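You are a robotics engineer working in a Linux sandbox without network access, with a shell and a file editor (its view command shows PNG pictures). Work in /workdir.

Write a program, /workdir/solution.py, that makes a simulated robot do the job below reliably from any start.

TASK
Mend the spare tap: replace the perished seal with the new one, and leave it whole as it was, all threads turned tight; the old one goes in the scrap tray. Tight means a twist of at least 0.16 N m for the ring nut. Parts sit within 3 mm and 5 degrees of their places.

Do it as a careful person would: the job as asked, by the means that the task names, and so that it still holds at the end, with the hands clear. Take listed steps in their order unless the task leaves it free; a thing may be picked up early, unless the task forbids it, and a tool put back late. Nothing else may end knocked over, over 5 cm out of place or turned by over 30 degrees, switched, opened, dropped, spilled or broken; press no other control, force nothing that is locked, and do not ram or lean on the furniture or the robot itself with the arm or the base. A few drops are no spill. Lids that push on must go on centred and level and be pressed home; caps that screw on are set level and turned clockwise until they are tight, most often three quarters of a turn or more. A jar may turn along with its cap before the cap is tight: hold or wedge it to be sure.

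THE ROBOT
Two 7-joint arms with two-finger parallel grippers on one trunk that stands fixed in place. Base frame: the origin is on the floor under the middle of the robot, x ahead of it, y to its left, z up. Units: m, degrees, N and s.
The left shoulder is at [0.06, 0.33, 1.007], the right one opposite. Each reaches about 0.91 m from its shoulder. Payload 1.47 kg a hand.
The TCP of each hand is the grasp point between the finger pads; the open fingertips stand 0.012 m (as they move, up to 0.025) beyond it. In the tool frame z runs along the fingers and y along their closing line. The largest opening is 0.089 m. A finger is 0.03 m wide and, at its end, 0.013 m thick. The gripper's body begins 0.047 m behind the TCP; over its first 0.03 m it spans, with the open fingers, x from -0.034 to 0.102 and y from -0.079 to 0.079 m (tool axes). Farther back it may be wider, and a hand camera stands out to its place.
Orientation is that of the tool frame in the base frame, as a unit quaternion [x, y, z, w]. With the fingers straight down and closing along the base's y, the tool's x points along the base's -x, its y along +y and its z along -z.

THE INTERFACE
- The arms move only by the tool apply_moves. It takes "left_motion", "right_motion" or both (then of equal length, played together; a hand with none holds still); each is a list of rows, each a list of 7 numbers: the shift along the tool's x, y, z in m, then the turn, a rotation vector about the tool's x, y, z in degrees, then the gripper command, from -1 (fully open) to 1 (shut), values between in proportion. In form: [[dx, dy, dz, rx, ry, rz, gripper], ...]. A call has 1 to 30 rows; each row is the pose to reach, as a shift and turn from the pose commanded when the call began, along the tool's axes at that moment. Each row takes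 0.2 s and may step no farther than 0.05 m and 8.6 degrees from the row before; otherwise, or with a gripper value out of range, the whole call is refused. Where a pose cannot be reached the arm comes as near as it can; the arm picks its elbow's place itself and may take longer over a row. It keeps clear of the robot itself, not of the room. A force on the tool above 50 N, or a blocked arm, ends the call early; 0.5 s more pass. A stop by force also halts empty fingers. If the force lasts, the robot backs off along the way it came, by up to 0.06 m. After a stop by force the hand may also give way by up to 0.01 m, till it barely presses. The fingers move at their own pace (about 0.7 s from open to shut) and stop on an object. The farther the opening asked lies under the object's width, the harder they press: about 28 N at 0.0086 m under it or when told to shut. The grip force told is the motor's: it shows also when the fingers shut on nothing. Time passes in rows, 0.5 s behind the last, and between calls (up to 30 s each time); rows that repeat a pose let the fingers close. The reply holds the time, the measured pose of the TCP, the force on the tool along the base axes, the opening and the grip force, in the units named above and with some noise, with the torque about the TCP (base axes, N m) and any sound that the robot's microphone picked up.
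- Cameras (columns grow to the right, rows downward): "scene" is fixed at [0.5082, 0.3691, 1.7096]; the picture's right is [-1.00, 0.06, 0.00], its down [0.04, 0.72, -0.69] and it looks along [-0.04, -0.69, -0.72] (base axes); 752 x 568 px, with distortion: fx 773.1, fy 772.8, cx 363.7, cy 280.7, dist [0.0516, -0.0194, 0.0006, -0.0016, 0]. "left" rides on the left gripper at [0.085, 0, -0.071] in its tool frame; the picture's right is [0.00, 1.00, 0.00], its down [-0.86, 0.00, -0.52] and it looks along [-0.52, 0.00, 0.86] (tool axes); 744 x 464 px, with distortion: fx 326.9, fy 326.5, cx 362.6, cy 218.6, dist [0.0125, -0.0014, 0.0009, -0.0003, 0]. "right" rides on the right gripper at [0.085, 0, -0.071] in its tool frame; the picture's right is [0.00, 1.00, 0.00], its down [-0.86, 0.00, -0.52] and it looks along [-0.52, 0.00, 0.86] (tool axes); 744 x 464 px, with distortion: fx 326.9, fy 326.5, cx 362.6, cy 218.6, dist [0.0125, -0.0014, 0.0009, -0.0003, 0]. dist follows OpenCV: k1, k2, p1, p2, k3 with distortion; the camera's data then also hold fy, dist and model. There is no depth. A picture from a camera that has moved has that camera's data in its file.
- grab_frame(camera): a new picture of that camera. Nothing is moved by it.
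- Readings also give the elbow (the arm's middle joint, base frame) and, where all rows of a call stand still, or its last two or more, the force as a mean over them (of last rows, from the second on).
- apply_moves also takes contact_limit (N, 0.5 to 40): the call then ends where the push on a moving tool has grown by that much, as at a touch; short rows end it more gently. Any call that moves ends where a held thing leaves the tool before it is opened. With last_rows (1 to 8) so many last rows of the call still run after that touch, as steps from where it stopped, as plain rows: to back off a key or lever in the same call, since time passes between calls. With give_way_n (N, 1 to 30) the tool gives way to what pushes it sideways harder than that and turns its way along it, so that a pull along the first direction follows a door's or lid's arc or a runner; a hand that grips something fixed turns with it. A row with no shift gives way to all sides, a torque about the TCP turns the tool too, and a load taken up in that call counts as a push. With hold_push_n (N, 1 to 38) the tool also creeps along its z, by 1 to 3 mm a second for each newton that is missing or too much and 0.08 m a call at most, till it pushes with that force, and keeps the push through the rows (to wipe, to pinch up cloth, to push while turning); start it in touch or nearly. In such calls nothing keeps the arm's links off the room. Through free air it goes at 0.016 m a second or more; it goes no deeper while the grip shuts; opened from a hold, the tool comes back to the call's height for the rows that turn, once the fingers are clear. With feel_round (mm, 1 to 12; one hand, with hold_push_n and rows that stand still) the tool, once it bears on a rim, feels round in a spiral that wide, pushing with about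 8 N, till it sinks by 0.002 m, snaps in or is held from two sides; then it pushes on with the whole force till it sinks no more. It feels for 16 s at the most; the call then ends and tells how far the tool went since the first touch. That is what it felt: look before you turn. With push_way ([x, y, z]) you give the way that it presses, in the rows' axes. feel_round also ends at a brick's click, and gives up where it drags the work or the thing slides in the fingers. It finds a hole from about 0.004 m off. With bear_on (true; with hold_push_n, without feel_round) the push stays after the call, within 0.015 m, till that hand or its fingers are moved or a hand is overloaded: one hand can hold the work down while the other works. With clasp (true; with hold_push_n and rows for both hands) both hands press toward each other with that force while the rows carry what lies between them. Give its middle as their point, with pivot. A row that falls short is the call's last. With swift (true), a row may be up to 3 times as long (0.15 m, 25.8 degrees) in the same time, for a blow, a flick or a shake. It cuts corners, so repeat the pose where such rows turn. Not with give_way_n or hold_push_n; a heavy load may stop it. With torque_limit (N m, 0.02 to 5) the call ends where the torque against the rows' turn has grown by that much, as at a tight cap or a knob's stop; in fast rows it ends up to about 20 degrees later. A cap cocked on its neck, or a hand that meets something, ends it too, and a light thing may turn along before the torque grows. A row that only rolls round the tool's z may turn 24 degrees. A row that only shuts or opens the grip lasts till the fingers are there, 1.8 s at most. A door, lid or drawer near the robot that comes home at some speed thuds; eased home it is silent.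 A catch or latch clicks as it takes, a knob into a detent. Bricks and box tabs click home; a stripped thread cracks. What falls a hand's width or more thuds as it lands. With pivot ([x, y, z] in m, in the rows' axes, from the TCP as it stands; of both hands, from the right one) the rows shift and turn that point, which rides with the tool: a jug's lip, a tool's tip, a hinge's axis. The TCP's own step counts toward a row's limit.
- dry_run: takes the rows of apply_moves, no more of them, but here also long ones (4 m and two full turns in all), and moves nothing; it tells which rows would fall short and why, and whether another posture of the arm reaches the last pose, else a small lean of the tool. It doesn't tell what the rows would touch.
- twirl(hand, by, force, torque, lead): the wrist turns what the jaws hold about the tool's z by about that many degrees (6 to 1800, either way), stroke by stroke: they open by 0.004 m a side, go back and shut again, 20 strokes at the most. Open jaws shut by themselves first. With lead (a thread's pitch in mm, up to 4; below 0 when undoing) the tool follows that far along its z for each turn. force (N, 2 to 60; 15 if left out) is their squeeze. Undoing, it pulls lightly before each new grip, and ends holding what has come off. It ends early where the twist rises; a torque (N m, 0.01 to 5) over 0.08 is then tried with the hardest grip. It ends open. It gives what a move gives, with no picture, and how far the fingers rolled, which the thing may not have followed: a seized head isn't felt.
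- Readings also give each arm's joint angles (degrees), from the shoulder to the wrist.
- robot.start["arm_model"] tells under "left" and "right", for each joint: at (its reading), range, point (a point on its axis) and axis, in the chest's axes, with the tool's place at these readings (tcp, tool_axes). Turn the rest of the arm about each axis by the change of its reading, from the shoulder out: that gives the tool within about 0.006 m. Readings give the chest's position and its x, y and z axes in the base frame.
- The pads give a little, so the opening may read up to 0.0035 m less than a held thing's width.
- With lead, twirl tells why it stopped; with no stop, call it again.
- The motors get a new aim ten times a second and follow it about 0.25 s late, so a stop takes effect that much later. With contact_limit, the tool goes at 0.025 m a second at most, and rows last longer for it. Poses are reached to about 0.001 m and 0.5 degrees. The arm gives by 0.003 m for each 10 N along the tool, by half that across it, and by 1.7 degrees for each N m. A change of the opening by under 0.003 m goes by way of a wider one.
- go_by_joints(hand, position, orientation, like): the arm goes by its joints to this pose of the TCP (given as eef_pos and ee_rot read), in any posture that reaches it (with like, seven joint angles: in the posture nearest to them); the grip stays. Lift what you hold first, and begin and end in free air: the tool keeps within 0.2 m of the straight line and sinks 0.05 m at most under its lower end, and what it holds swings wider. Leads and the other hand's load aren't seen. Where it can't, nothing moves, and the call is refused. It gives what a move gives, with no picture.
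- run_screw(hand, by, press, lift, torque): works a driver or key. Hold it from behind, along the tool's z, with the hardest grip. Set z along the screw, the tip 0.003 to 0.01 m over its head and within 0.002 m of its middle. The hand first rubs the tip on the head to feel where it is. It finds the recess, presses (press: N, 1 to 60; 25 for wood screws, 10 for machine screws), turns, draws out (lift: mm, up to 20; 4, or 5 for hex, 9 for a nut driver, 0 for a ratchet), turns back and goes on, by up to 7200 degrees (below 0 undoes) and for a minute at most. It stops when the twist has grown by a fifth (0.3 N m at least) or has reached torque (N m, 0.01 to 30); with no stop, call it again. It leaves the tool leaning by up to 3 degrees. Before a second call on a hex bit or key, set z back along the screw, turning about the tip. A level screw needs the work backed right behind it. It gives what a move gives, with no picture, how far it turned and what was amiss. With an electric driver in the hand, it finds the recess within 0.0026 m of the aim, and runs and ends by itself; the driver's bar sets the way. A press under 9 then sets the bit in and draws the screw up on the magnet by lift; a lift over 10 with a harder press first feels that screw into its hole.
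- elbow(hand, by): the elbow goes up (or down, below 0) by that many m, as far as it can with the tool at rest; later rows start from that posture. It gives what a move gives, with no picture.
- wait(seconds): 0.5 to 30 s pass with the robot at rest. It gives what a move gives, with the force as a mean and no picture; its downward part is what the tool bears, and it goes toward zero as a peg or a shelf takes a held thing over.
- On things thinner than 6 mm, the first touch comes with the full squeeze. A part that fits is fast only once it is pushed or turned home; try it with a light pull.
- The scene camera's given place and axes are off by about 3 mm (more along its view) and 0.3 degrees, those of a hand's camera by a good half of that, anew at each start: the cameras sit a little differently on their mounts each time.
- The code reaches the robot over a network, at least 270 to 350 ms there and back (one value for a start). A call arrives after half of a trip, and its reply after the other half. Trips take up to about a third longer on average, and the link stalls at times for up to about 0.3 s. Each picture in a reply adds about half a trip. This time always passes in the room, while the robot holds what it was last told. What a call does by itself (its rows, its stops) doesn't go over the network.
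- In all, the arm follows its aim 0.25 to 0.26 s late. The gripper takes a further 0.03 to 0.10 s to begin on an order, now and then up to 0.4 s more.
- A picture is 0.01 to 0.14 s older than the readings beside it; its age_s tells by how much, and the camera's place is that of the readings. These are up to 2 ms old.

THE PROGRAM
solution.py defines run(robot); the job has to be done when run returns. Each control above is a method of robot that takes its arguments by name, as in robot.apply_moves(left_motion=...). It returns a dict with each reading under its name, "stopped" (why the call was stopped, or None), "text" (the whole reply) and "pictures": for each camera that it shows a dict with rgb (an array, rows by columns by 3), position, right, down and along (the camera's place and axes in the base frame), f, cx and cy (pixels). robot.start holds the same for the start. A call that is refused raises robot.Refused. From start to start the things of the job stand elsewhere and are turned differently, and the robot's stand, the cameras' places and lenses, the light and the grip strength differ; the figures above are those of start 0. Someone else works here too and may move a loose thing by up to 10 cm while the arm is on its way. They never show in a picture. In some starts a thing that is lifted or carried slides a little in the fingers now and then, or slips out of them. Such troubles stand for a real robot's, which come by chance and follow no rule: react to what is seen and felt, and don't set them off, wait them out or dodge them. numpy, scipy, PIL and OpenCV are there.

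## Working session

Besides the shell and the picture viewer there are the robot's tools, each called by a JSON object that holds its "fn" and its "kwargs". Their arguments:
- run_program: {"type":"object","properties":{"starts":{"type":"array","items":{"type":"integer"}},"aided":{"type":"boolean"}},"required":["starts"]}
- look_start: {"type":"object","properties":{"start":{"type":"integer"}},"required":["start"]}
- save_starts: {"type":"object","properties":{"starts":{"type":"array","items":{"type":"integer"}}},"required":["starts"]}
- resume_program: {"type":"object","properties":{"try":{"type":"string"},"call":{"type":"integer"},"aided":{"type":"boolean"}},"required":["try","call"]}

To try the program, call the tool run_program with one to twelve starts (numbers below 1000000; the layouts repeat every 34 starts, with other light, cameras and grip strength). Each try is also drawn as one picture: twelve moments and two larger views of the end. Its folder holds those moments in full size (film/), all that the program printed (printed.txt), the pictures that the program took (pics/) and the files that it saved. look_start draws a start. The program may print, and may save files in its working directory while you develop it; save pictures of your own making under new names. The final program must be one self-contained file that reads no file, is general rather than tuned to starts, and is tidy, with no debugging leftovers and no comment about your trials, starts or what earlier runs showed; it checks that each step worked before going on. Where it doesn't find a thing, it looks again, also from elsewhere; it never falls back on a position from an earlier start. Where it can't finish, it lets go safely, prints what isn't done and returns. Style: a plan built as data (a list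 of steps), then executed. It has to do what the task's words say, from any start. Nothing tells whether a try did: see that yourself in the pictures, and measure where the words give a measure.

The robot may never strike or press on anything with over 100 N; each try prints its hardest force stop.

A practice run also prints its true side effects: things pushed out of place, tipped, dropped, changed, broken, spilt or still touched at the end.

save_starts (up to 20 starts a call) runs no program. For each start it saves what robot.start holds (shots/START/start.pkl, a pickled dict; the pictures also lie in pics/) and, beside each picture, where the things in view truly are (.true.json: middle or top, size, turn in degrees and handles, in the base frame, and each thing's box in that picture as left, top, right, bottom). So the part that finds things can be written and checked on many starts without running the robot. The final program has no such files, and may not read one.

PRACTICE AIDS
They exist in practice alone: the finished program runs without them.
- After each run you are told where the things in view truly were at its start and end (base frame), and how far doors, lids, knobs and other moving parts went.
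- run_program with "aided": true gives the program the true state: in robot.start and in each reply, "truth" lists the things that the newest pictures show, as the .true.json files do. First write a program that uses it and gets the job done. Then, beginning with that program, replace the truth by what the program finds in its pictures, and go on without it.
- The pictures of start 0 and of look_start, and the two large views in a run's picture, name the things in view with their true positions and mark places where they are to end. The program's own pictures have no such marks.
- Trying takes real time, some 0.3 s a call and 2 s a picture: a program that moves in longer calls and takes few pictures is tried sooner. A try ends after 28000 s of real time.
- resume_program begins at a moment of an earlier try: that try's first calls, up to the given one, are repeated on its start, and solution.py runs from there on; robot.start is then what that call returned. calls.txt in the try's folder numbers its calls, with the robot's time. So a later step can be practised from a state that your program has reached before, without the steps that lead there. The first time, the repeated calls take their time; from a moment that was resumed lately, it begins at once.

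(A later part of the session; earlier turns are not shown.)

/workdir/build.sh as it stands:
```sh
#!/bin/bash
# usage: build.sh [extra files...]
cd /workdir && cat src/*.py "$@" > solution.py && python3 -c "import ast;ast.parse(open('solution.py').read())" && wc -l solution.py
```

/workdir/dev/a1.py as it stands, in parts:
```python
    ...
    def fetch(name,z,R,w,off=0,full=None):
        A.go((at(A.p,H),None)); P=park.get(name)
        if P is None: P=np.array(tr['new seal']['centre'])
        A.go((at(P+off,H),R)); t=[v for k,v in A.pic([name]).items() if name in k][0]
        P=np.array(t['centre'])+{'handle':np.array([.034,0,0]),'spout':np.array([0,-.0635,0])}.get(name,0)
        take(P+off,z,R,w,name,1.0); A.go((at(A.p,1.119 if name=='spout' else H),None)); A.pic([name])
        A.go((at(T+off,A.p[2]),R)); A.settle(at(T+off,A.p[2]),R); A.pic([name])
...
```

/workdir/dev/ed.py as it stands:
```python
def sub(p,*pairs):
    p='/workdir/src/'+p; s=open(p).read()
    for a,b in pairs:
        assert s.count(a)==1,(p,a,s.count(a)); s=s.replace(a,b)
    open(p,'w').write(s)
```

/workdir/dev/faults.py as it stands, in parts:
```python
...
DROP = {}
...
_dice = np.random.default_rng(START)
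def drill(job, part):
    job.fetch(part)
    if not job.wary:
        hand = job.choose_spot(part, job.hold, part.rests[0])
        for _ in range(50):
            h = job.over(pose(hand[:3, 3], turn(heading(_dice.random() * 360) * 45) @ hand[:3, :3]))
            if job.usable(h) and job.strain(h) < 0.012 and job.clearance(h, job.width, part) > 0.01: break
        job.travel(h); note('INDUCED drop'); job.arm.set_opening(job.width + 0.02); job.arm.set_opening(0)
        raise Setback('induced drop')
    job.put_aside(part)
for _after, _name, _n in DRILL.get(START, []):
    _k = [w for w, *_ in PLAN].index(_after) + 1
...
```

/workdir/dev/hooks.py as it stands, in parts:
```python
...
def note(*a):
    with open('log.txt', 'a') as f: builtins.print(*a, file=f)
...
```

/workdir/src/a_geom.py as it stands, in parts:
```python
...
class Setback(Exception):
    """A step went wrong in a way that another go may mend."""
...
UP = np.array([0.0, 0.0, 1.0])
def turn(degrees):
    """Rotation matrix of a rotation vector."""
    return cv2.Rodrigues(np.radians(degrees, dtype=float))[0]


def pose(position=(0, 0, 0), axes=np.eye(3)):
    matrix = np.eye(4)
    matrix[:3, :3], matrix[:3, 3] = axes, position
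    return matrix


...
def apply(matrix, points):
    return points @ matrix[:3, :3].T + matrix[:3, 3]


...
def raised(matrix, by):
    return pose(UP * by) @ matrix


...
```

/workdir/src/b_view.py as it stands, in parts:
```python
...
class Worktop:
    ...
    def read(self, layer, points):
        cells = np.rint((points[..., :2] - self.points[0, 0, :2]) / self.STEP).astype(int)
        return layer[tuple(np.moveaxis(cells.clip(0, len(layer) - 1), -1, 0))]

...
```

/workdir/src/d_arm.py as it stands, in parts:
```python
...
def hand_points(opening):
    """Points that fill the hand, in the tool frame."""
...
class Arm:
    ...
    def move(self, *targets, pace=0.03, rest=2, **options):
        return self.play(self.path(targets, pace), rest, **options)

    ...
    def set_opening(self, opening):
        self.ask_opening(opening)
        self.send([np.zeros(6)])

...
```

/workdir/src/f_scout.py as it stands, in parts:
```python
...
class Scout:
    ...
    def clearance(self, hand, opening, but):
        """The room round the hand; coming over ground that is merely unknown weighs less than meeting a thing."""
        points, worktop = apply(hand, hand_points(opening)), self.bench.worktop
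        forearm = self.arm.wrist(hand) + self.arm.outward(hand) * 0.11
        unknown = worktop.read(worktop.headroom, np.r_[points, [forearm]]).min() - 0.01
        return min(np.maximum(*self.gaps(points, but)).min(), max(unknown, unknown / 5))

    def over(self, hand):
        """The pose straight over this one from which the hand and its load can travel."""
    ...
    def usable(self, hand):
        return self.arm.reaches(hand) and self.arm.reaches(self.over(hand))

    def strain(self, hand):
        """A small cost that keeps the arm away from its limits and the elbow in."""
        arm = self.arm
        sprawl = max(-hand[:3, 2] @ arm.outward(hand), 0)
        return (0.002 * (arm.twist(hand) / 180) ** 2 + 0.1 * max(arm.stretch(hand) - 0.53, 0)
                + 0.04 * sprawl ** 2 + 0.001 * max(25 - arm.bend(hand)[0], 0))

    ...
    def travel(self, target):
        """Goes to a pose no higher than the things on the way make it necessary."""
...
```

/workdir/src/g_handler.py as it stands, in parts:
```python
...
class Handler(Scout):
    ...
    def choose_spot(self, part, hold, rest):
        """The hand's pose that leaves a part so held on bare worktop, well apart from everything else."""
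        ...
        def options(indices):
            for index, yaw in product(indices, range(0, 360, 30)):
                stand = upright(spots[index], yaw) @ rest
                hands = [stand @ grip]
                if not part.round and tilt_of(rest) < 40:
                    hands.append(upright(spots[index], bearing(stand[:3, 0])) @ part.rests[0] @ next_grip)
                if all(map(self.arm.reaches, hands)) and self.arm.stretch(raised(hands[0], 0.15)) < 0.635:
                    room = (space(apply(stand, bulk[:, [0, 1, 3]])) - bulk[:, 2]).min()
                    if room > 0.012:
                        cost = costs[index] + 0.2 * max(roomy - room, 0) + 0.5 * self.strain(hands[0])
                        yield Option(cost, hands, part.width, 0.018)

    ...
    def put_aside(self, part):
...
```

```bash
cd /workdir; export OMP_NUM_THREADS=1 OPENBLAS_NUM_THREADS=1; python3 - <<'E'
exec(open('dev/ed.py').read())
sub('g_handler.py',("product(indices, range(0, 360, 30)):","product(indices, np.arange(0, 360, 30) + 13 * len(self.failures)):"))
s=open('dev/faults.py').read()
a=s.index("def drill(job, part):"); b=s.index("for _after,")
s=s[:a]+'''_count = {}
def drill(job, part):
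    job.fetch(part)
    if not job.wary:
        n = _count[part.name] = _count.get(part.name, 0) + 1
        hand = job.choose_spot(part, job.hold, part.rests[0]); low = raised(hand, 0.17)
        if n % 2:
            for _ in range(300):
                axes = turn(UP * _dice.random() * 360) @ hand[:3, :3] @ turn([_dice.choice([-58, 58]), 0, 0] if part.name != 'shroud' else [0, 60, 0])
                low = pose(hand[:3, 3], axes); pts = apply(low, np.r_[hand_points(job.width), apply(job.hold, part.shape.spots)])
                low = raised(low, 0.92 - pts[:, 2].min())
                if job.usable(low) and job.strain(low) < 0.01 and job.clearance(low, job.width, part) > 0.012: break
            else: low = raised(hand, 0.17)
        job.travel(job.over(low)); job.arm.move(low); note('INDUCED drop'); job.arm.set_opening(job.width + 0.025); job.arm.move(job.arm.aim @ pose(UP * -0.04)); job.arm.set_opening(0)
        raise Setback('induced drop')
    job.put_aside(part)
'''+s[b:]
open('dev/faults.py','w').write(s)
E
cat > dev/faultlist.py <<'E'
AIM = {}; DROP = {}
DRILL = {149: [('take the shroud off', None, 0), ('take the handle off', 'handle', 3), ('take the shroud off', 'shroud', 2)]}
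E
./build.sh dev/hooks.py dev/faults.py
```

```text
1840 solution.py
```

{"fn": "run_program", "kwargs": {"starts": [149,150], "aided": true}}

```text
start 149: the program ran to its end; ended at 1499 s after 531 calls; force stops 0; side effects: none; picture: runs/022_start149/film.png
truly, at the start (base frame, m): new seal middle [0.43, -0.372, 0.904], turned 158.0 degrees; swivel spout middle [0.49, -0.046, 1.0], turned -90.0 degrees; slip ring middle [0.49, -0.109, 1.014], turned -90.0 degrees; tap shroud middle [0.49, -0.11, 1.036], turned -90.0 degrees; tap handle middle [0.456, -0.11, 1.07], turned -90.0 degrees; perished seal middle [0.49, -0.11, 0.964], turned -90.0 degrees; scrap top [0.561, -0.273, 0.904], turned -77.0 degrees; kettle lid middle [0.841, -0.135, 1.115], turned to -0.0 degrees (shut 0.0, open 82.0); kitchen scale tare button middle [0.744, 0.085, 0.919], slid to -0.0 (shut 0.0, open 0.002)
truly, at the end (base frame, m): new seal middle [0.43, -0.372, 0.904], turned 158.0 degrees; swivel spout middle [0.49, -0.046, 1.0], turned -90.0 degrees; slip ring middle [0.49, -0.109, 1.014], turned -90.0 degrees; ring nut middle [0.49, -0.11, 1.026], turned -90.0 degrees; tap shroud middle [0.415, -0.231, 0.915], turned 72.0 degrees; tap handle middle [0.609, -0.105, 0.917], turned -4.0 degrees; perished seal middle [0.49, -0.11, 0.964], turned -90.0 degrees; scrap top [0.557, -0.288, 0.904], turned -77.0 degrees; scrap tray middle [0.557, -0.288, 0.911], turned -77.0 degrees
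truly, parts that move: kettle lid turns from 0 (shut) to 82 (open) degrees: -0 at the start, -0 to -0 on the way, -0 at the end; kitchen scale tare button slides from 0 (shut) to 2 (open) mm: -0 at the start, -0 to -0 on the way, -0 at the end; kettle switch turns from 0 (shut) to 14 (open) degrees: 0 at the start, 0 to 0 on the way, 0 at the end; left pan cupboard door turns from 0 (shut) to 108 (open) degrees: 0 at the start, 0 to 0 on the way, 0 at the end
#41 Setback (drill handle): induced drop
#76 Setback (drill handle): induced drop
#135 Setback (drill handle): induced drop
#150 Setback (drill handle): the handle slipped out of the fingers
#208 Setback (take the shroud off): stopped in row 4 (right hand): the held thing left the tool; the commanded pose is now the measured
#241 Setback (take the shroud off): the shroud is not standing up
#262 Setback (take the shroud off): the shroud slipped out of the fingers
#292 Setback (take the shroud off): the shroud is not standing up
#313 Setback (take the shroud off): the shroud is not standing up
#352 Setback (drill shroud): induced drop
#474 Setback (drill shroud): the shroud will not stand upright
#506 Setback (drill shroud): induced drop
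#531 The tap is mended.

start 150: the program ran to its end; ended at 1104 s after 466 calls; force stops 0; side effects: none; picture: runs/022_start150/film.png
truly, at the start (base frame, m): new seal middle [0.55, -0.128, 0.904], turned -130.0 degrees; swivel spout middle [0.49, -0.146, 1.0], turned -90.0 degrees; slip ring middle [0.49, -0.209, 1.014], turned -90.0 degrees; tap shroud middle [0.49, -0.21, 1.036], turned -90.0 degrees; tap handle middle [0.456, -0.21, 1.07], turned -90.0 degrees; perished seal middle [0.49, -0.21, 0.964], turned -90.0 degrees; scrap top [0.552, -0.441, 0.904], turned 143.0 degrees
truly, at the end (base frame, m): new seal middle [0.49, -0.21, 0.964], turned -23.0 degrees; swivel spout middle [0.488, -0.146, 1.0], turned -89.0 degrees; slip ring middle [0.49, -0.21, 1.014], turned 165.0 degrees; tap shroud middle [0.49, -0.21, 1.036], turned -134.0 degrees; tap handle middle [0.456, -0.21, 1.07], turned -90.0 degrees; perished seal middle [0.553, -0.442, 0.908], turned -180.0 degrees; scrap top [0.552, -0.442, 0.904], turned 142.0 degrees; scrap tray middle [0.552, -0.442, 0.911], turned 142.0 degrees
truly, parts that move: kettle lid turns from 0 (shut) to 82 (open) degrees: -0 at the start, -0 to -0 on the way, -0 at the end; kettle switch turns from 0 (shut) to 14 (open) degrees: 0 at the start, 0 to 0 on the way, 0 at the end; kitchen scale tare button slides from 0 (shut) to 2 (open) mm: -0 at the start, -0 to -0 on the way, -0 at the end; middle cupboard drawer slides from 0 (shut) to 473 (open) mm: 0 at the start, 0 to 0 on the way, 0 at the end; right pan cupboard door turns from 0 (shut) to 108 (open) degrees: 0 at the start, 0 to 0 on the way, 0 at the end
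#158 Setback (fit the new seal): the new seal catches on the post
#174 Setback (fit the new seal): the new seal catches on the post
#190 Setback (fit the new seal): the new seal catches on the post
#220 Setback (fit the new seal): the new seal catches on the post
#243 Setback (fit the new seal): the new seal is not down on its seat
#252 Setback (fit the new seal): the fingers missed the new seal
#265 Setback (fit the new seal): the new seal catches on the post
#295 Setback (put the spout back): the spout catches on the post
#315 Setback (put the spout back): the spout catches on the post
#466 The tap is mended.
```

```bash
cd /workdir; cat > dev/lg.sh <<'E'
#!/bin/bash
# lg.sh run from to [width] [filter]
awk -v a=$2 -v b=$3 '/^[0-9]+ /{n=$1} n>=a && n<=b' /workdir/runs/$1/log.txt | sed -E 's/ q \[[^]]*\]//; s/\([a-z]+ hand\): //; s/the force on the tool chang.*/F/; s/stopped in row/stop/; s/ T -?[0-9.]+ op/ op/; s/ +/ /g; s/\[ /[/g; s/ \]/]/g; s/^([0-9]+) \[[0-9]+\]/\1/; s/hardest press.*//' | awk '/^[0-9]+ pic/{printf "%s p%s", $1, $3; f=1; next} {if (f && $0 !~ /^ /) printf "\n"; f=0; print}' | grep -E "${5:-.}" | cut -c1-${4:-135}
E
dev/lg.sh 022_start150 148 200 130
```

```text
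148 4 [0.5493 -0.1292 1.0062] y30 l0 F [0. -0. 0.] op 0.0662
149 2 [0.5497 -0.129 0.97] y30 l0 F [-0.3 0.1 -0.5] op 0.0662
150 14 c [0.5509 -0.127 0.9259] y30 l0 F [0.3 0.1 -0.1] op 0.0662
151 1 [0.5509 -0.127 0.9261] y30 l0 F [-0.1 -0.1 0.1] op 0.0481
152 8 [0.5505 -0.128 1.0071] y30 l0 F [0. 0. -0.1] op 0.0481
153 p26 sight new seal [0.5495 -0.1288 0.9827] t0 y-0.0 [0.67 0.99 1. 1.06] err [0.5 0.2 0.7] T1
 hold new seal [-0.4 0.2 -0.1] [0. -0. 0.] False
154 18 [0.5039 -0.263 1.1004] y15 l0 F [-0.2 -0.2 -0.3] op 0.0481
155 p27 sight new seal [0.5025 -0.2636 1.0757] t0 y-15.0 [0.63 1. 1. 1.03] err [-0.5 -0.6 0.7] T1
 hold new seal [-0.7 0.2 0.2] [0. 0. 0.] False
 post [1.5 -0.6] [0.51 0.86 0.99] err [0.3 -0.3]
156 5 [0.4924 -0.2097 1.1017] y15 l0 F [-0.1 0.6 -0.] op 0.0481
 aim [0.6 0. 68.7]
157 21 c [0.4918 -0.2094 1.0552] y15 l0 F [0.3 0.1 -0.3] op 0.0481 stop 13 F
158 9 c [0.492 -0.2093 1.0551] y15 l0 F [0.8 -0.2 -0.9] op 0.0481 stop 2 F
 aim [0.2 0.4 22.1]
!! Setback (fit the new seal): the new seal catches on the post
STEP fit the new seal 1
159 14 c [0.4921 -0.2097 1.1009] y15 l0 F [0.1 0.1 0.2] op 0.0475
160 p28 sight new seal [0.4895 -0.2105 1.0757] t4 y-15.0 [0.63 1. 1. 1.03] err [-1.2 -0.4 -0.3] T3
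 hold new seal [-1.9 0.2 0.7] [-0.1 -4.1 0.] False
161 3 [0.4923 -0.2085 1.1031] y15 l0 F [0.2 -0.2 0.3] op 0.0475
162 15 [0.4385 -0.2258 1.1043] y-75 l4 F [-0.1 -0. -0.1] op 0.0475
163 p29 sight new seal [0.438 -0.2248 1.0788] t0 y-105.1 [0.68 1. 1. 1.08] err [-1. 1.2 -0.2] T2
 hold new seal [-2.1 0.3 0.8] [0. -4.5 -0.] False
 post [-1.2 -0.6] [0.51 0.88 0.95] err [-0.8 -0.9]
164 5 [0.4883 -0.2116 1.103] y-75 l5 F [0.3 0.3 0.4] op 0.0475
 aim [-1.3 0.2 69.2]
165 12 c [0.4899 -0.2116 1.0635] y-75 l5 F [-0.3 0.1 -0.3] op 0.0475
166 7 c [0.4903 -0.213 1.0634] y-75 l5 F [-1.8 1.2 0.1] op 0.0475 stop 3 F
167 8 c [0.4882 -0.2066 1.0633] y-75 l5 F [-0.2 0.2 0.4] op 0.0475 stop 6 F
 touches [1.3806 -5.3454]
168 3 [0.4893 -0.2087 1.0624] y-75 l5 F [-0.1 0. -0.2] op 0.0475
169 7 c [0.4933 -0.2085 1.0631] y-75 l5 F [-0.3 0.6 -0.3] op 0.0475 stop 4 F
170 9 c [0.4865 -0.2112 1.0623] y-75 l5 F [0.5 -0.1 -0.6] op 0.0475 stop 6 F
 touches [4.1276 -3.1409]
171 3 [0.4888 -0.2097 1.0629] y-75 l5 F [0.2 -0.2 -0.1] op 0.0475
172 11 c [0.4893 -0.2095 1.0489] y-75 l5 F [0.6 -0.9 -0.3] op 0.0475 stop 6 F
173 7 c [0.4895 -0.2095 1.0466] y-75 l5 F [-0.3 0.2 0.2] op 0.0475 stop 2 F
174 7 c [0.4895 -0.2094 1.0466] y-75 l5 F [1.1 -1. -0.9] op 0.0475 stop 2 F
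 aim [0.1 0. 12.8]
!! Setback (fit the new seal): the new seal catches on the post
STEP fit the new seal 2
175 16 c [0.4892 -0.2097 1.0489] y-75 l5 F [1.2 -0.4 -0.1] op 0.047 stop 3 F
176 16 c [0.49 -0.2093 1.1043] y-75 l5 F [-0.2 -0.1 -0.] op 0.047
177 p30 sight new seal [0.4896 -0.2084 1.0788] t0 y-105.1 [0.67 1. 1. 1.07] err [-0.4 1.6 -0.2] T2
 hold new seal [-2.1 0.3 0.9] [-0. -4.5 -0.] False
178 21 [0.4423 -0.2233 1.1042] y83 l4 F [0. 0.5 -1.] op 0.047
179 6 [0.436 -0.2249 1.1037] y105 l5 F [0.1 0.3 -0.] op 0.047
180 p31 sight new seal [0.4362 -0.2255 1.0783] t0 y75.1 [0.68 0.99 1. 1.08] err [0.2 -0.5 0.3] T2
 hold new seal [-1.8 0.1 0.8] [0.1 -4.7 -0.] False
 post [0.7 1.3] [0.53 0.95 0.98] err [-0.2 0.4]
181 5 [0.4889 -0.2096 1.1024] y105 l5 F [-0.1 -0.2 0.] op 0.047
 aim [-0.7 -0.5 68.7]
182 12 c [0.4892 -0.2077 1.0638] y105 l5 F [-0.2 0.1 -0.1] op 0.047
183 7 c [0.4884 -0.2071 1.0639] y105 l5 F [0.8 -1.5 0.3] op 0.047 stop 3 F
184 8 c [0.4902 -0.2138 1.0626] y105 l5 F [0.2 0.1 -0.8] op 0.047 stop 6 F
 touches [1.6544 -5.2832]
185 3 [0.4893 -0.2108 1.0626] y105 l5 F [-0.2 0.4 0.1] op 0.047
186 7 c [0.4868 -0.211 1.0629] y105 l5 F [1.4 0.4 -0.2] op 0.047 stop 4 F
187 8 c [0.4938 -0.2097 1.0642] y105 l5 F [-1.1 0.4 -0.1] op 0.047 stop 6 F
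 touches [2.8911 -4.206]
188 3 [0.4907 -0.2104 1.0642] y105 l5 F [0.4 -0. -0.3] op 0.047
189 11 c [0.4903 -0.2106 1.0479] y105 l5 F [-0.6 0.7 0.1] op 0.047 stop 6 F
190 7 c [0.4906 -0.2102 1.0474] y105 l5 F [-0.2 1.1 -1.1] op 0.047 stop 2 F
 aim [0.1 0.2 13.7]
!! Setback (fit the new seal): the new seal catches on the post
STEP fit the new seal 3
191 16 c [0.4904 -0.2105 1.1017] y105 l5 F [-0.3 -0.2 0.1] op 0.047
192 p32 sight new seal [0.4908 -0.2113 1.0761] t1 y74.9 [0.66 1. 1. 1.06] err [0.7 -1.3 -0.9] T2
 hold new seal [-2. 0.3 1.] [-0.7 -4.9 0.] True
193 23 [0.5644 -0.0862 1.0018] y-21 l5 F [-0.2 0.2 -0.3] op 0.047
194 3 [0.5658 -0.089 0.9455] y-21 l5 F [0. 0.7 0.6] op 0.047
195 9 c [0.5673 -0.0897 0.9256] y-21 l5 F [-0.8 0.4 0.5] op 0.047 stop 7 F
196 1 [0.567 -0.0895 0.9259] y-21 l5 F [0.2 0.2 0.1] op 0.0624
197 5 [0.5655 -0.0896 0.9617] y-21 l5 F [0.1 0. 0.3] op 0.0624
198 5 [0.5643 -0.09 1.0051] y-21 l5 F [0.1 0. 0.8] op 0.0624
199 p33 sight new seal [0.5672 -0.0892 0.9005] t0 y-51.0 [0.74 1. 1. 1.14] err [0.1 -0.2 0.5] T0
200 4 [0.5672 -0.0895 1.0028] y-21 l0 F [0.1 -0.4 0.1] op 0.0664
```

```bash
cd /workdir; dev/lg.sh 022_start150 206 246 130 | grep -vE "touches"; echo ...;  dev/lg.sh 022_start150 256 338 130 " c \[|aim|hold|post|!!|touch" | awk '!/c \[/ || !/stop [3-6] F/ || prev !~ /touch|3 \[/ {print} {prev=$0}' | cut -c1-110 | tail -62
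```

```text
206 8 [0.5676 -0.0913 1.004] y-21 l0 F [-0. 0.1 -0.1] op 0.0472
207 p35 sight new seal [0.5672 -0.0913 0.9803] t0 y-51.0 [0.67 0.99 1. 1.07] err [0.2 -0.3 1.3] T0
 hold new seal [-0.2 0.2 -0.5] [-0. -0. -0.] False
208 25 [0.5038 -0.2292 1.0995] y141 l0 F [0.3 0.5 0.6] op 0.0472
209 8 [0.4888 -0.2629 1.0998] y180 l0 F [-0.2 -0.1 -0.3] op 0.0472
210 p36 sight new seal [0.4886 -0.2625 1.0765] t0 y149.7 [0.61 0.99 0.98 1.01] err [-0.4 0.5 1.5] T0
 hold new seal [0.5 0.5 -0.9] [-0. 0. 0.] False
 post [-0.9 -0.8] [0.51 0.94 0.99] err [-1. -0.4]
211 5 [0.4893 -0.2099 1.1004] y180 l0 F [0.2 0. -0.] op 0.0472
 aim [0.1 1. 68.8]
212 12 c [0.4888 -0.2113 1.0623] y-180 l0 F [0.2 -0.2 -0.1] op 0.047
213 7 c [0.4817 -0.2116 1.0629] y-180 l0 F [0.1 0.2 0.3] op 0.047 stop 6 F
214 11 c [0.4946 -0.2111 1.0626] y-180 l0 F [-1.3 0.4 1.6] op 0.047 stop 9 F
215 3 [0.4891 -0.2116 1.0617] y-180 l0 F [-0. -0.4 -0.5] op 0.047
216 7 c [0.4876 -0.2153 1.0625] y-180 l0 F [-0.1 0.5 1.1] op 0.047 stop 4 F
217 9 c [0.4877 -0.2016 1.0636] y-180 l0 F [-1.2 -1.6 0.9] op 0.047 stop 9 F
218 3 [0.4878 -0.2086 1.0625] y-180 l0 F [-0. 0.3 -0.2] op 0.047
219 11 c [0.4879 -0.2091 1.0506] y-180 l0 F [1. 0.1 0.1] op 0.047 stop 5 F
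220 8 c [0.4879 -0.209 1.0506] y-180 l0 F [0.4 -0.3 0.6] op 0.047 stop 2 F
 aim [-0.3 -0.5 19.]
!! Setback (fit the new seal): the new seal catches on the post
STEP fit the new seal 4
221 15 c [0.487 -0.2083 1.1008] y-180 l0 F [-0. 0.2 0.4] op 0.047
222 p37 sight new seal [0.4881 -0.2079 1.0817] t0 y150.3 [0.45 0.99 0.98 0.84] err [0.1 0.1 -0.3] T1
 hold new seal [-0.8 0.3 -5.1] [-0. 0. 0.] False
223 20 [0.4632 -0.196 1.1] y22 l0 F [0.4 1.2 -0.2] op 0.047
224 21 [0.4406 -0.1841 1.0998] y-120 l0 F [-0. 0.1 -0.2] op 0.047
225 p38 sight new seal [0.4412 -0.1825 1.08] t0 y-149.7 [0.5 0.97 0.98 0.88] err [0.2 0.5 -1.] T0
 hold new seal [-1.4 0.3 -4.4] [0. -0. -0.] False
 post [-0.5 -0.3] [0.51 0.92 0.99] err [-1.6 -0.7]
226 5 [0.4865 -0.2114 1.0988] y-120 l0 F [0.4 -0.5 -0.2] op 0.047
 aim [-1.3 0.9 70.7]
227 13 c [0.4892 -0.2125 1.0577] y-120 l0 F [0.1 0. 0.2] op 0.047
228 7 c [0.488 -0.2138 1.0583] y-120 l0 F [0.3 0.6 0.2] op 0.047 stop 3 F
229 8 c [0.4919 -0.2078 1.058] y-120 l0 F [0.8 0. 0.] op 0.047 stop 7 F
230 3 [0.4909 -0.2099 1.058] y-120 l0 F [-0.2 0.2 -0.1] op 0.047
231 7 c [0.493 -0.2124 1.0585] y-120 l0 F [-0.1 1.2 0.3] op 0.047 stop 4 F
232 9 c [0.4865 -0.2085 1.058] y-120 l0 F [0.2 -0.9 -1.] op 0.047 stop 6 F
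233 3 [0.4889 -0.2098 1.0571] y-120 l0 F [0.2 0.1 -0.1] op 0.047
234 11 c [0.4891 -0.2109 1.0432] y-120 l0 F [0.7 0. 0.1] op 0.047 stop 6 F
235 7 c [0.4889 -0.2104 1.0294] y-120 l0 F [1.4 -0.3 -0.4] op 0.047 stop 5 F
 aim [-0.6 -0.4 1.3]
236 1 [0.4879 -0.2099 1.03] y-120 l0 F [0.2 -0.3 0.] op 0.062
237 6 [0.4894 -0.211 1.1011] y-120 l0 F [-0.3 0. -0.] op 0.062
238 p39 sight new seal [0.489 -0.2111 0.9606] t0 y0.0 [0.55 0.19 0.67 0.48] err [-1. -1.1 -46.4] T9
239 21 [0.4826 -0.2209 1.1012] y44 l0 F [0.5 0.1 -1.] op 0.062
240 5 [0.481 -0.2233 1.1397] y60 l0 F [-0.2 -0.3 0.1] op 0.062
241 p40
242 15 [0.4767 -0.2035 1.139] y-30 l0 F [0.3 0.3 0.] op 0.062
243 p41 sight new seal [0.4897 -0.2103 1.0093] t9 y-1.0 [0.68 0.89 0.65 1.03] err [-0.1 0.3 2.3] T9
!! Setback (fit the new seal): the new seal is not down on its seat
STEP fit the new seal 5
244 1 [0.4766 -0.2036 1.139] y-30 l0 F [0.1 0. -0.1] op 0.062
245 3 [0.4766 -0.2036 1.139] y-30 l0 F [0.3 0. 0.1] op 0.062
246 p42 sight new seal [0.4894 -0.2104 1.0093] t9 y-1.0 [0.68 0.88 0.64 1.04] err [-0.4 0.2 2.2] T9
...
261 14 c [0.4907 -0.2058 1.033] y59 l9 F [0.2 0.1 -0.] op 0.0658
263 20 c [0.4913 -0.2063 1.0347] y59 l9 F [2.9 0.3 -0.6] op 0.0473 stop 3 F
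264 20 c [0.4913 -0.2064 1.0455] y59 l9 F [2.5 -0.4 1.2] op 0.0473 stop 4 F
265 17 c [0.4914 -0.2064 1.0458] y59 l9 F [0.5 0.8 0.5] op 0.0473 stop 3 F
!! Setback (fit the new seal): the new seal catches on the post
266 17 c [0.4904 -0.207 1.1043] y59 l9 F [0.1 -0. -0.3] op 0.0473
 hold new seal [-0.5 0.6 4.] [-7.9 6.3 -0.] False
 hold new seal [-0.5 0.5 4.6] [-5.6 5.8 -0.] False
 post [1.7 -0.4] [0.5 0.84 1.] err [0.1 -1.1]
 aim [-0.7 0.3 67.8]
272 12 c [0.4913 -0.2155 1.0665] y-30 l8 F [0. -0.2 -0.2] op 0.0468
273 7 c [0.4942 -0.2159 1.0667] y-30 l8 F [0. 0.5 -0.2] op 0.0468 stop 3 F
274 8 c [0.4874 -0.2132 1.0674] y-30 l8 F [0.3 0.5 -0.1] op 0.0468 stop 7 F
 touches [2.222 -5.0113]
277 10 c [0.4889 -0.2166 1.0675] y-30 l8 F [0.3 -0.6 0.5] op 0.0468 stop 6 F
 touches [5.3285 -2.2871]
279 11 c [0.4916 -0.2143 1.0328] y-30 l8 F [-0.4 0.1 0.] op 0.0468
 aim [0.7 -0.9 -3.8]
287 14 c [0.626 -0.2221 0.9386] y-89 l7 F [0.2 0. -0.1] op 0.0387
 hold spout [-0.3 0.7 0.1] [0. 0. -0.4] False
 hold spout [-0.3 0.7 0.2] [-0. 0. 0.1] False
 post [-1. 1.5] [0.54 0.87 0.6] err [-0.9 0.4]
 aim [0.4 -1.7 106.3]
294 30 c [0.4889 -0.1533 1.0415] y-89 l0 F [-0.2 -0.2 -2.5] op 0.0207 stop 21 F
295 11 c [0.4886 -0.1535 1.041] y-89 l0 F [1. 0.5 -2.] op 0.0207 stop 2 F
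 aim [-0.3 -0.4 28.9]
!! Setback (put the spout back): the spout catches on the post
296 22 c [0.4879 -0.1523 1.1199] y-89 l0 F [-0.2 -0. -2.3] op 0.0207
 hold spout [-0.3 0.5 0.2] [-0. 0. -0.1] False
 hold spout [-0.3 0.4 0.1] [-0. 0. -0.1] False
 post [0.1 -0.3] [0.57 0.91 0.61] err [-0.8 0.1]
 aim [-0.1 0.9 106.5]
301 12 c [0.4888 -0.1542 1.0817] y-89 l0 F [-0.1 0.3 -2.5] op 0.0207
302 7 c [0.4885 -0.1566 1.0815] y-89 l0 F [0.3 0.7 -2.3] op 0.0207 stop 4 F
303 8 c [0.4896 -0.1491 1.0812] y-90 l0 F [0.2 -0.3 -2.3] op 0.0207 stop 6 F
 touches [2.8691 -4.6192]
306 9 c [0.4857 -0.1531 1.0813] y-89 l0 F [0.4 -0.3 -3.4] op 0.0207 stop 5 F
 touches [4.4651 -3.1325]
309 17 c [0.4904 -0.1527 1.053] y-90 l0 F [-1.1 -0.6 -1.8] op 0.0207 stop 5 F
310 14 c [0.4905 -0.1532 1.0386] y-90 l0 F [-2.9 0.9 -1.3] op 0.0207 stop 6 F
311 10 c [0.4907 -0.1533 1.0343] y-90 l0 F [-0.2 0.2 -1.9] op 0.0207 stop 3 F
312 9 c [0.4905 -0.1533 1.0324] y-90 l0 F [-2.6 0.3 -3.4] op 0.0207 stop 2 F
313 9 c [0.49 -0.1533 1.0258] y-89 l0 F [-1.7 0.8 -1.4] op 0.0207 stop 4 F
314 7 c [0.4902 -0.1533 1.023] y-89 l0 F [-1.7 1.1 -2.8] op 0.0207 stop 3 F
315 6 c [0.4903 -0.1534 1.0223] y-89 l0 F [-2.7 -0.1 -1.5] op 0.0207 stop 2 F
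 aim [0.9 -0.4 10.3]
!! Setback (put the spout back): the spout catches on the post
316 27 c [0.4902 -0.1522 1.1203] y-89 l0 F [0. 0.2 -2.3] op 0.0207
 hold spout [-0.3 0.5 0.2] [0. -0. -0.1] False
 hold spout [-0.3 0.5 0.] [0. -0. -0.1] False
 post [0.3 -0.2] [0.55 0.92 0.61] err [-0.5 -0.]
 aim [0.7 -1.7 108.]
321 12 c [0.4905 -0.1539 1.0825] y-89 l0 F [-0. 0.1 -2.] op 0.0207
322 7 c [0.4898 -0.1568 1.0815] y-89 l0 F [-0.2 -0.1 -1.9] op 0.0207 stop 4 F
323 9 c [0.4899 -0.1493 1.0809] y-89 l0 F [-0.7 -0.7 -1.6] op 0.0207 stop 6 F
 touches [3.089 -4.4095]
326 9 c [0.4856 -0.1528 1.0826] y-89 l0 F [-0.1 0. -2.6] op 0.0207 stop 7 F
 touches [3.2584 -4.0401]
328 21 c [0.4883 -0.1534 1.0253] y-89 l0 F [0.5 0.2 -3.2] op 0.0207 stop 16 F
329 7 c [0.4882 -0.153 1.0112] y-89 l0 F [0.2 -0.6 -3.1] op 0.0207 stop 6 F
 aim [-0.9 -0.2 -0.7]
```

```bash
cd /workdir; ls; ls runs | tail -20; wc -l src/*.py; cat build.sh
```

```text
build.sh
dev
pics
runs
shots
solution.py
src
start0
tab.py
015_start44
015_start67
016_start35
016_start44
016_start67
017_start100
017_start58
017_start67
018_start101
018_start108
018_start134
019_start139
019_start142
019_start160
020_start141
020_start143
021_start145
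021_start147
022_start149
022_start150
  117 src/a_geom.py
  179 src/b_view.py
  174 src/bb_shape.py
  150 src/c_parts.py
  285 src/d_arm.py
  167 src/e_bench.py
  159 src/f_scout.py
  295 src/g_handler.py
  209 src/h_job.py
 1735 total
#!/bin/bash
# usage: build.sh [extra files...]
cd /workdir && cat src/*.py "$@" > solution.py && python3 -c "import ast;ast.parse(open('solution.py').read())" && wc -l solution.py
```

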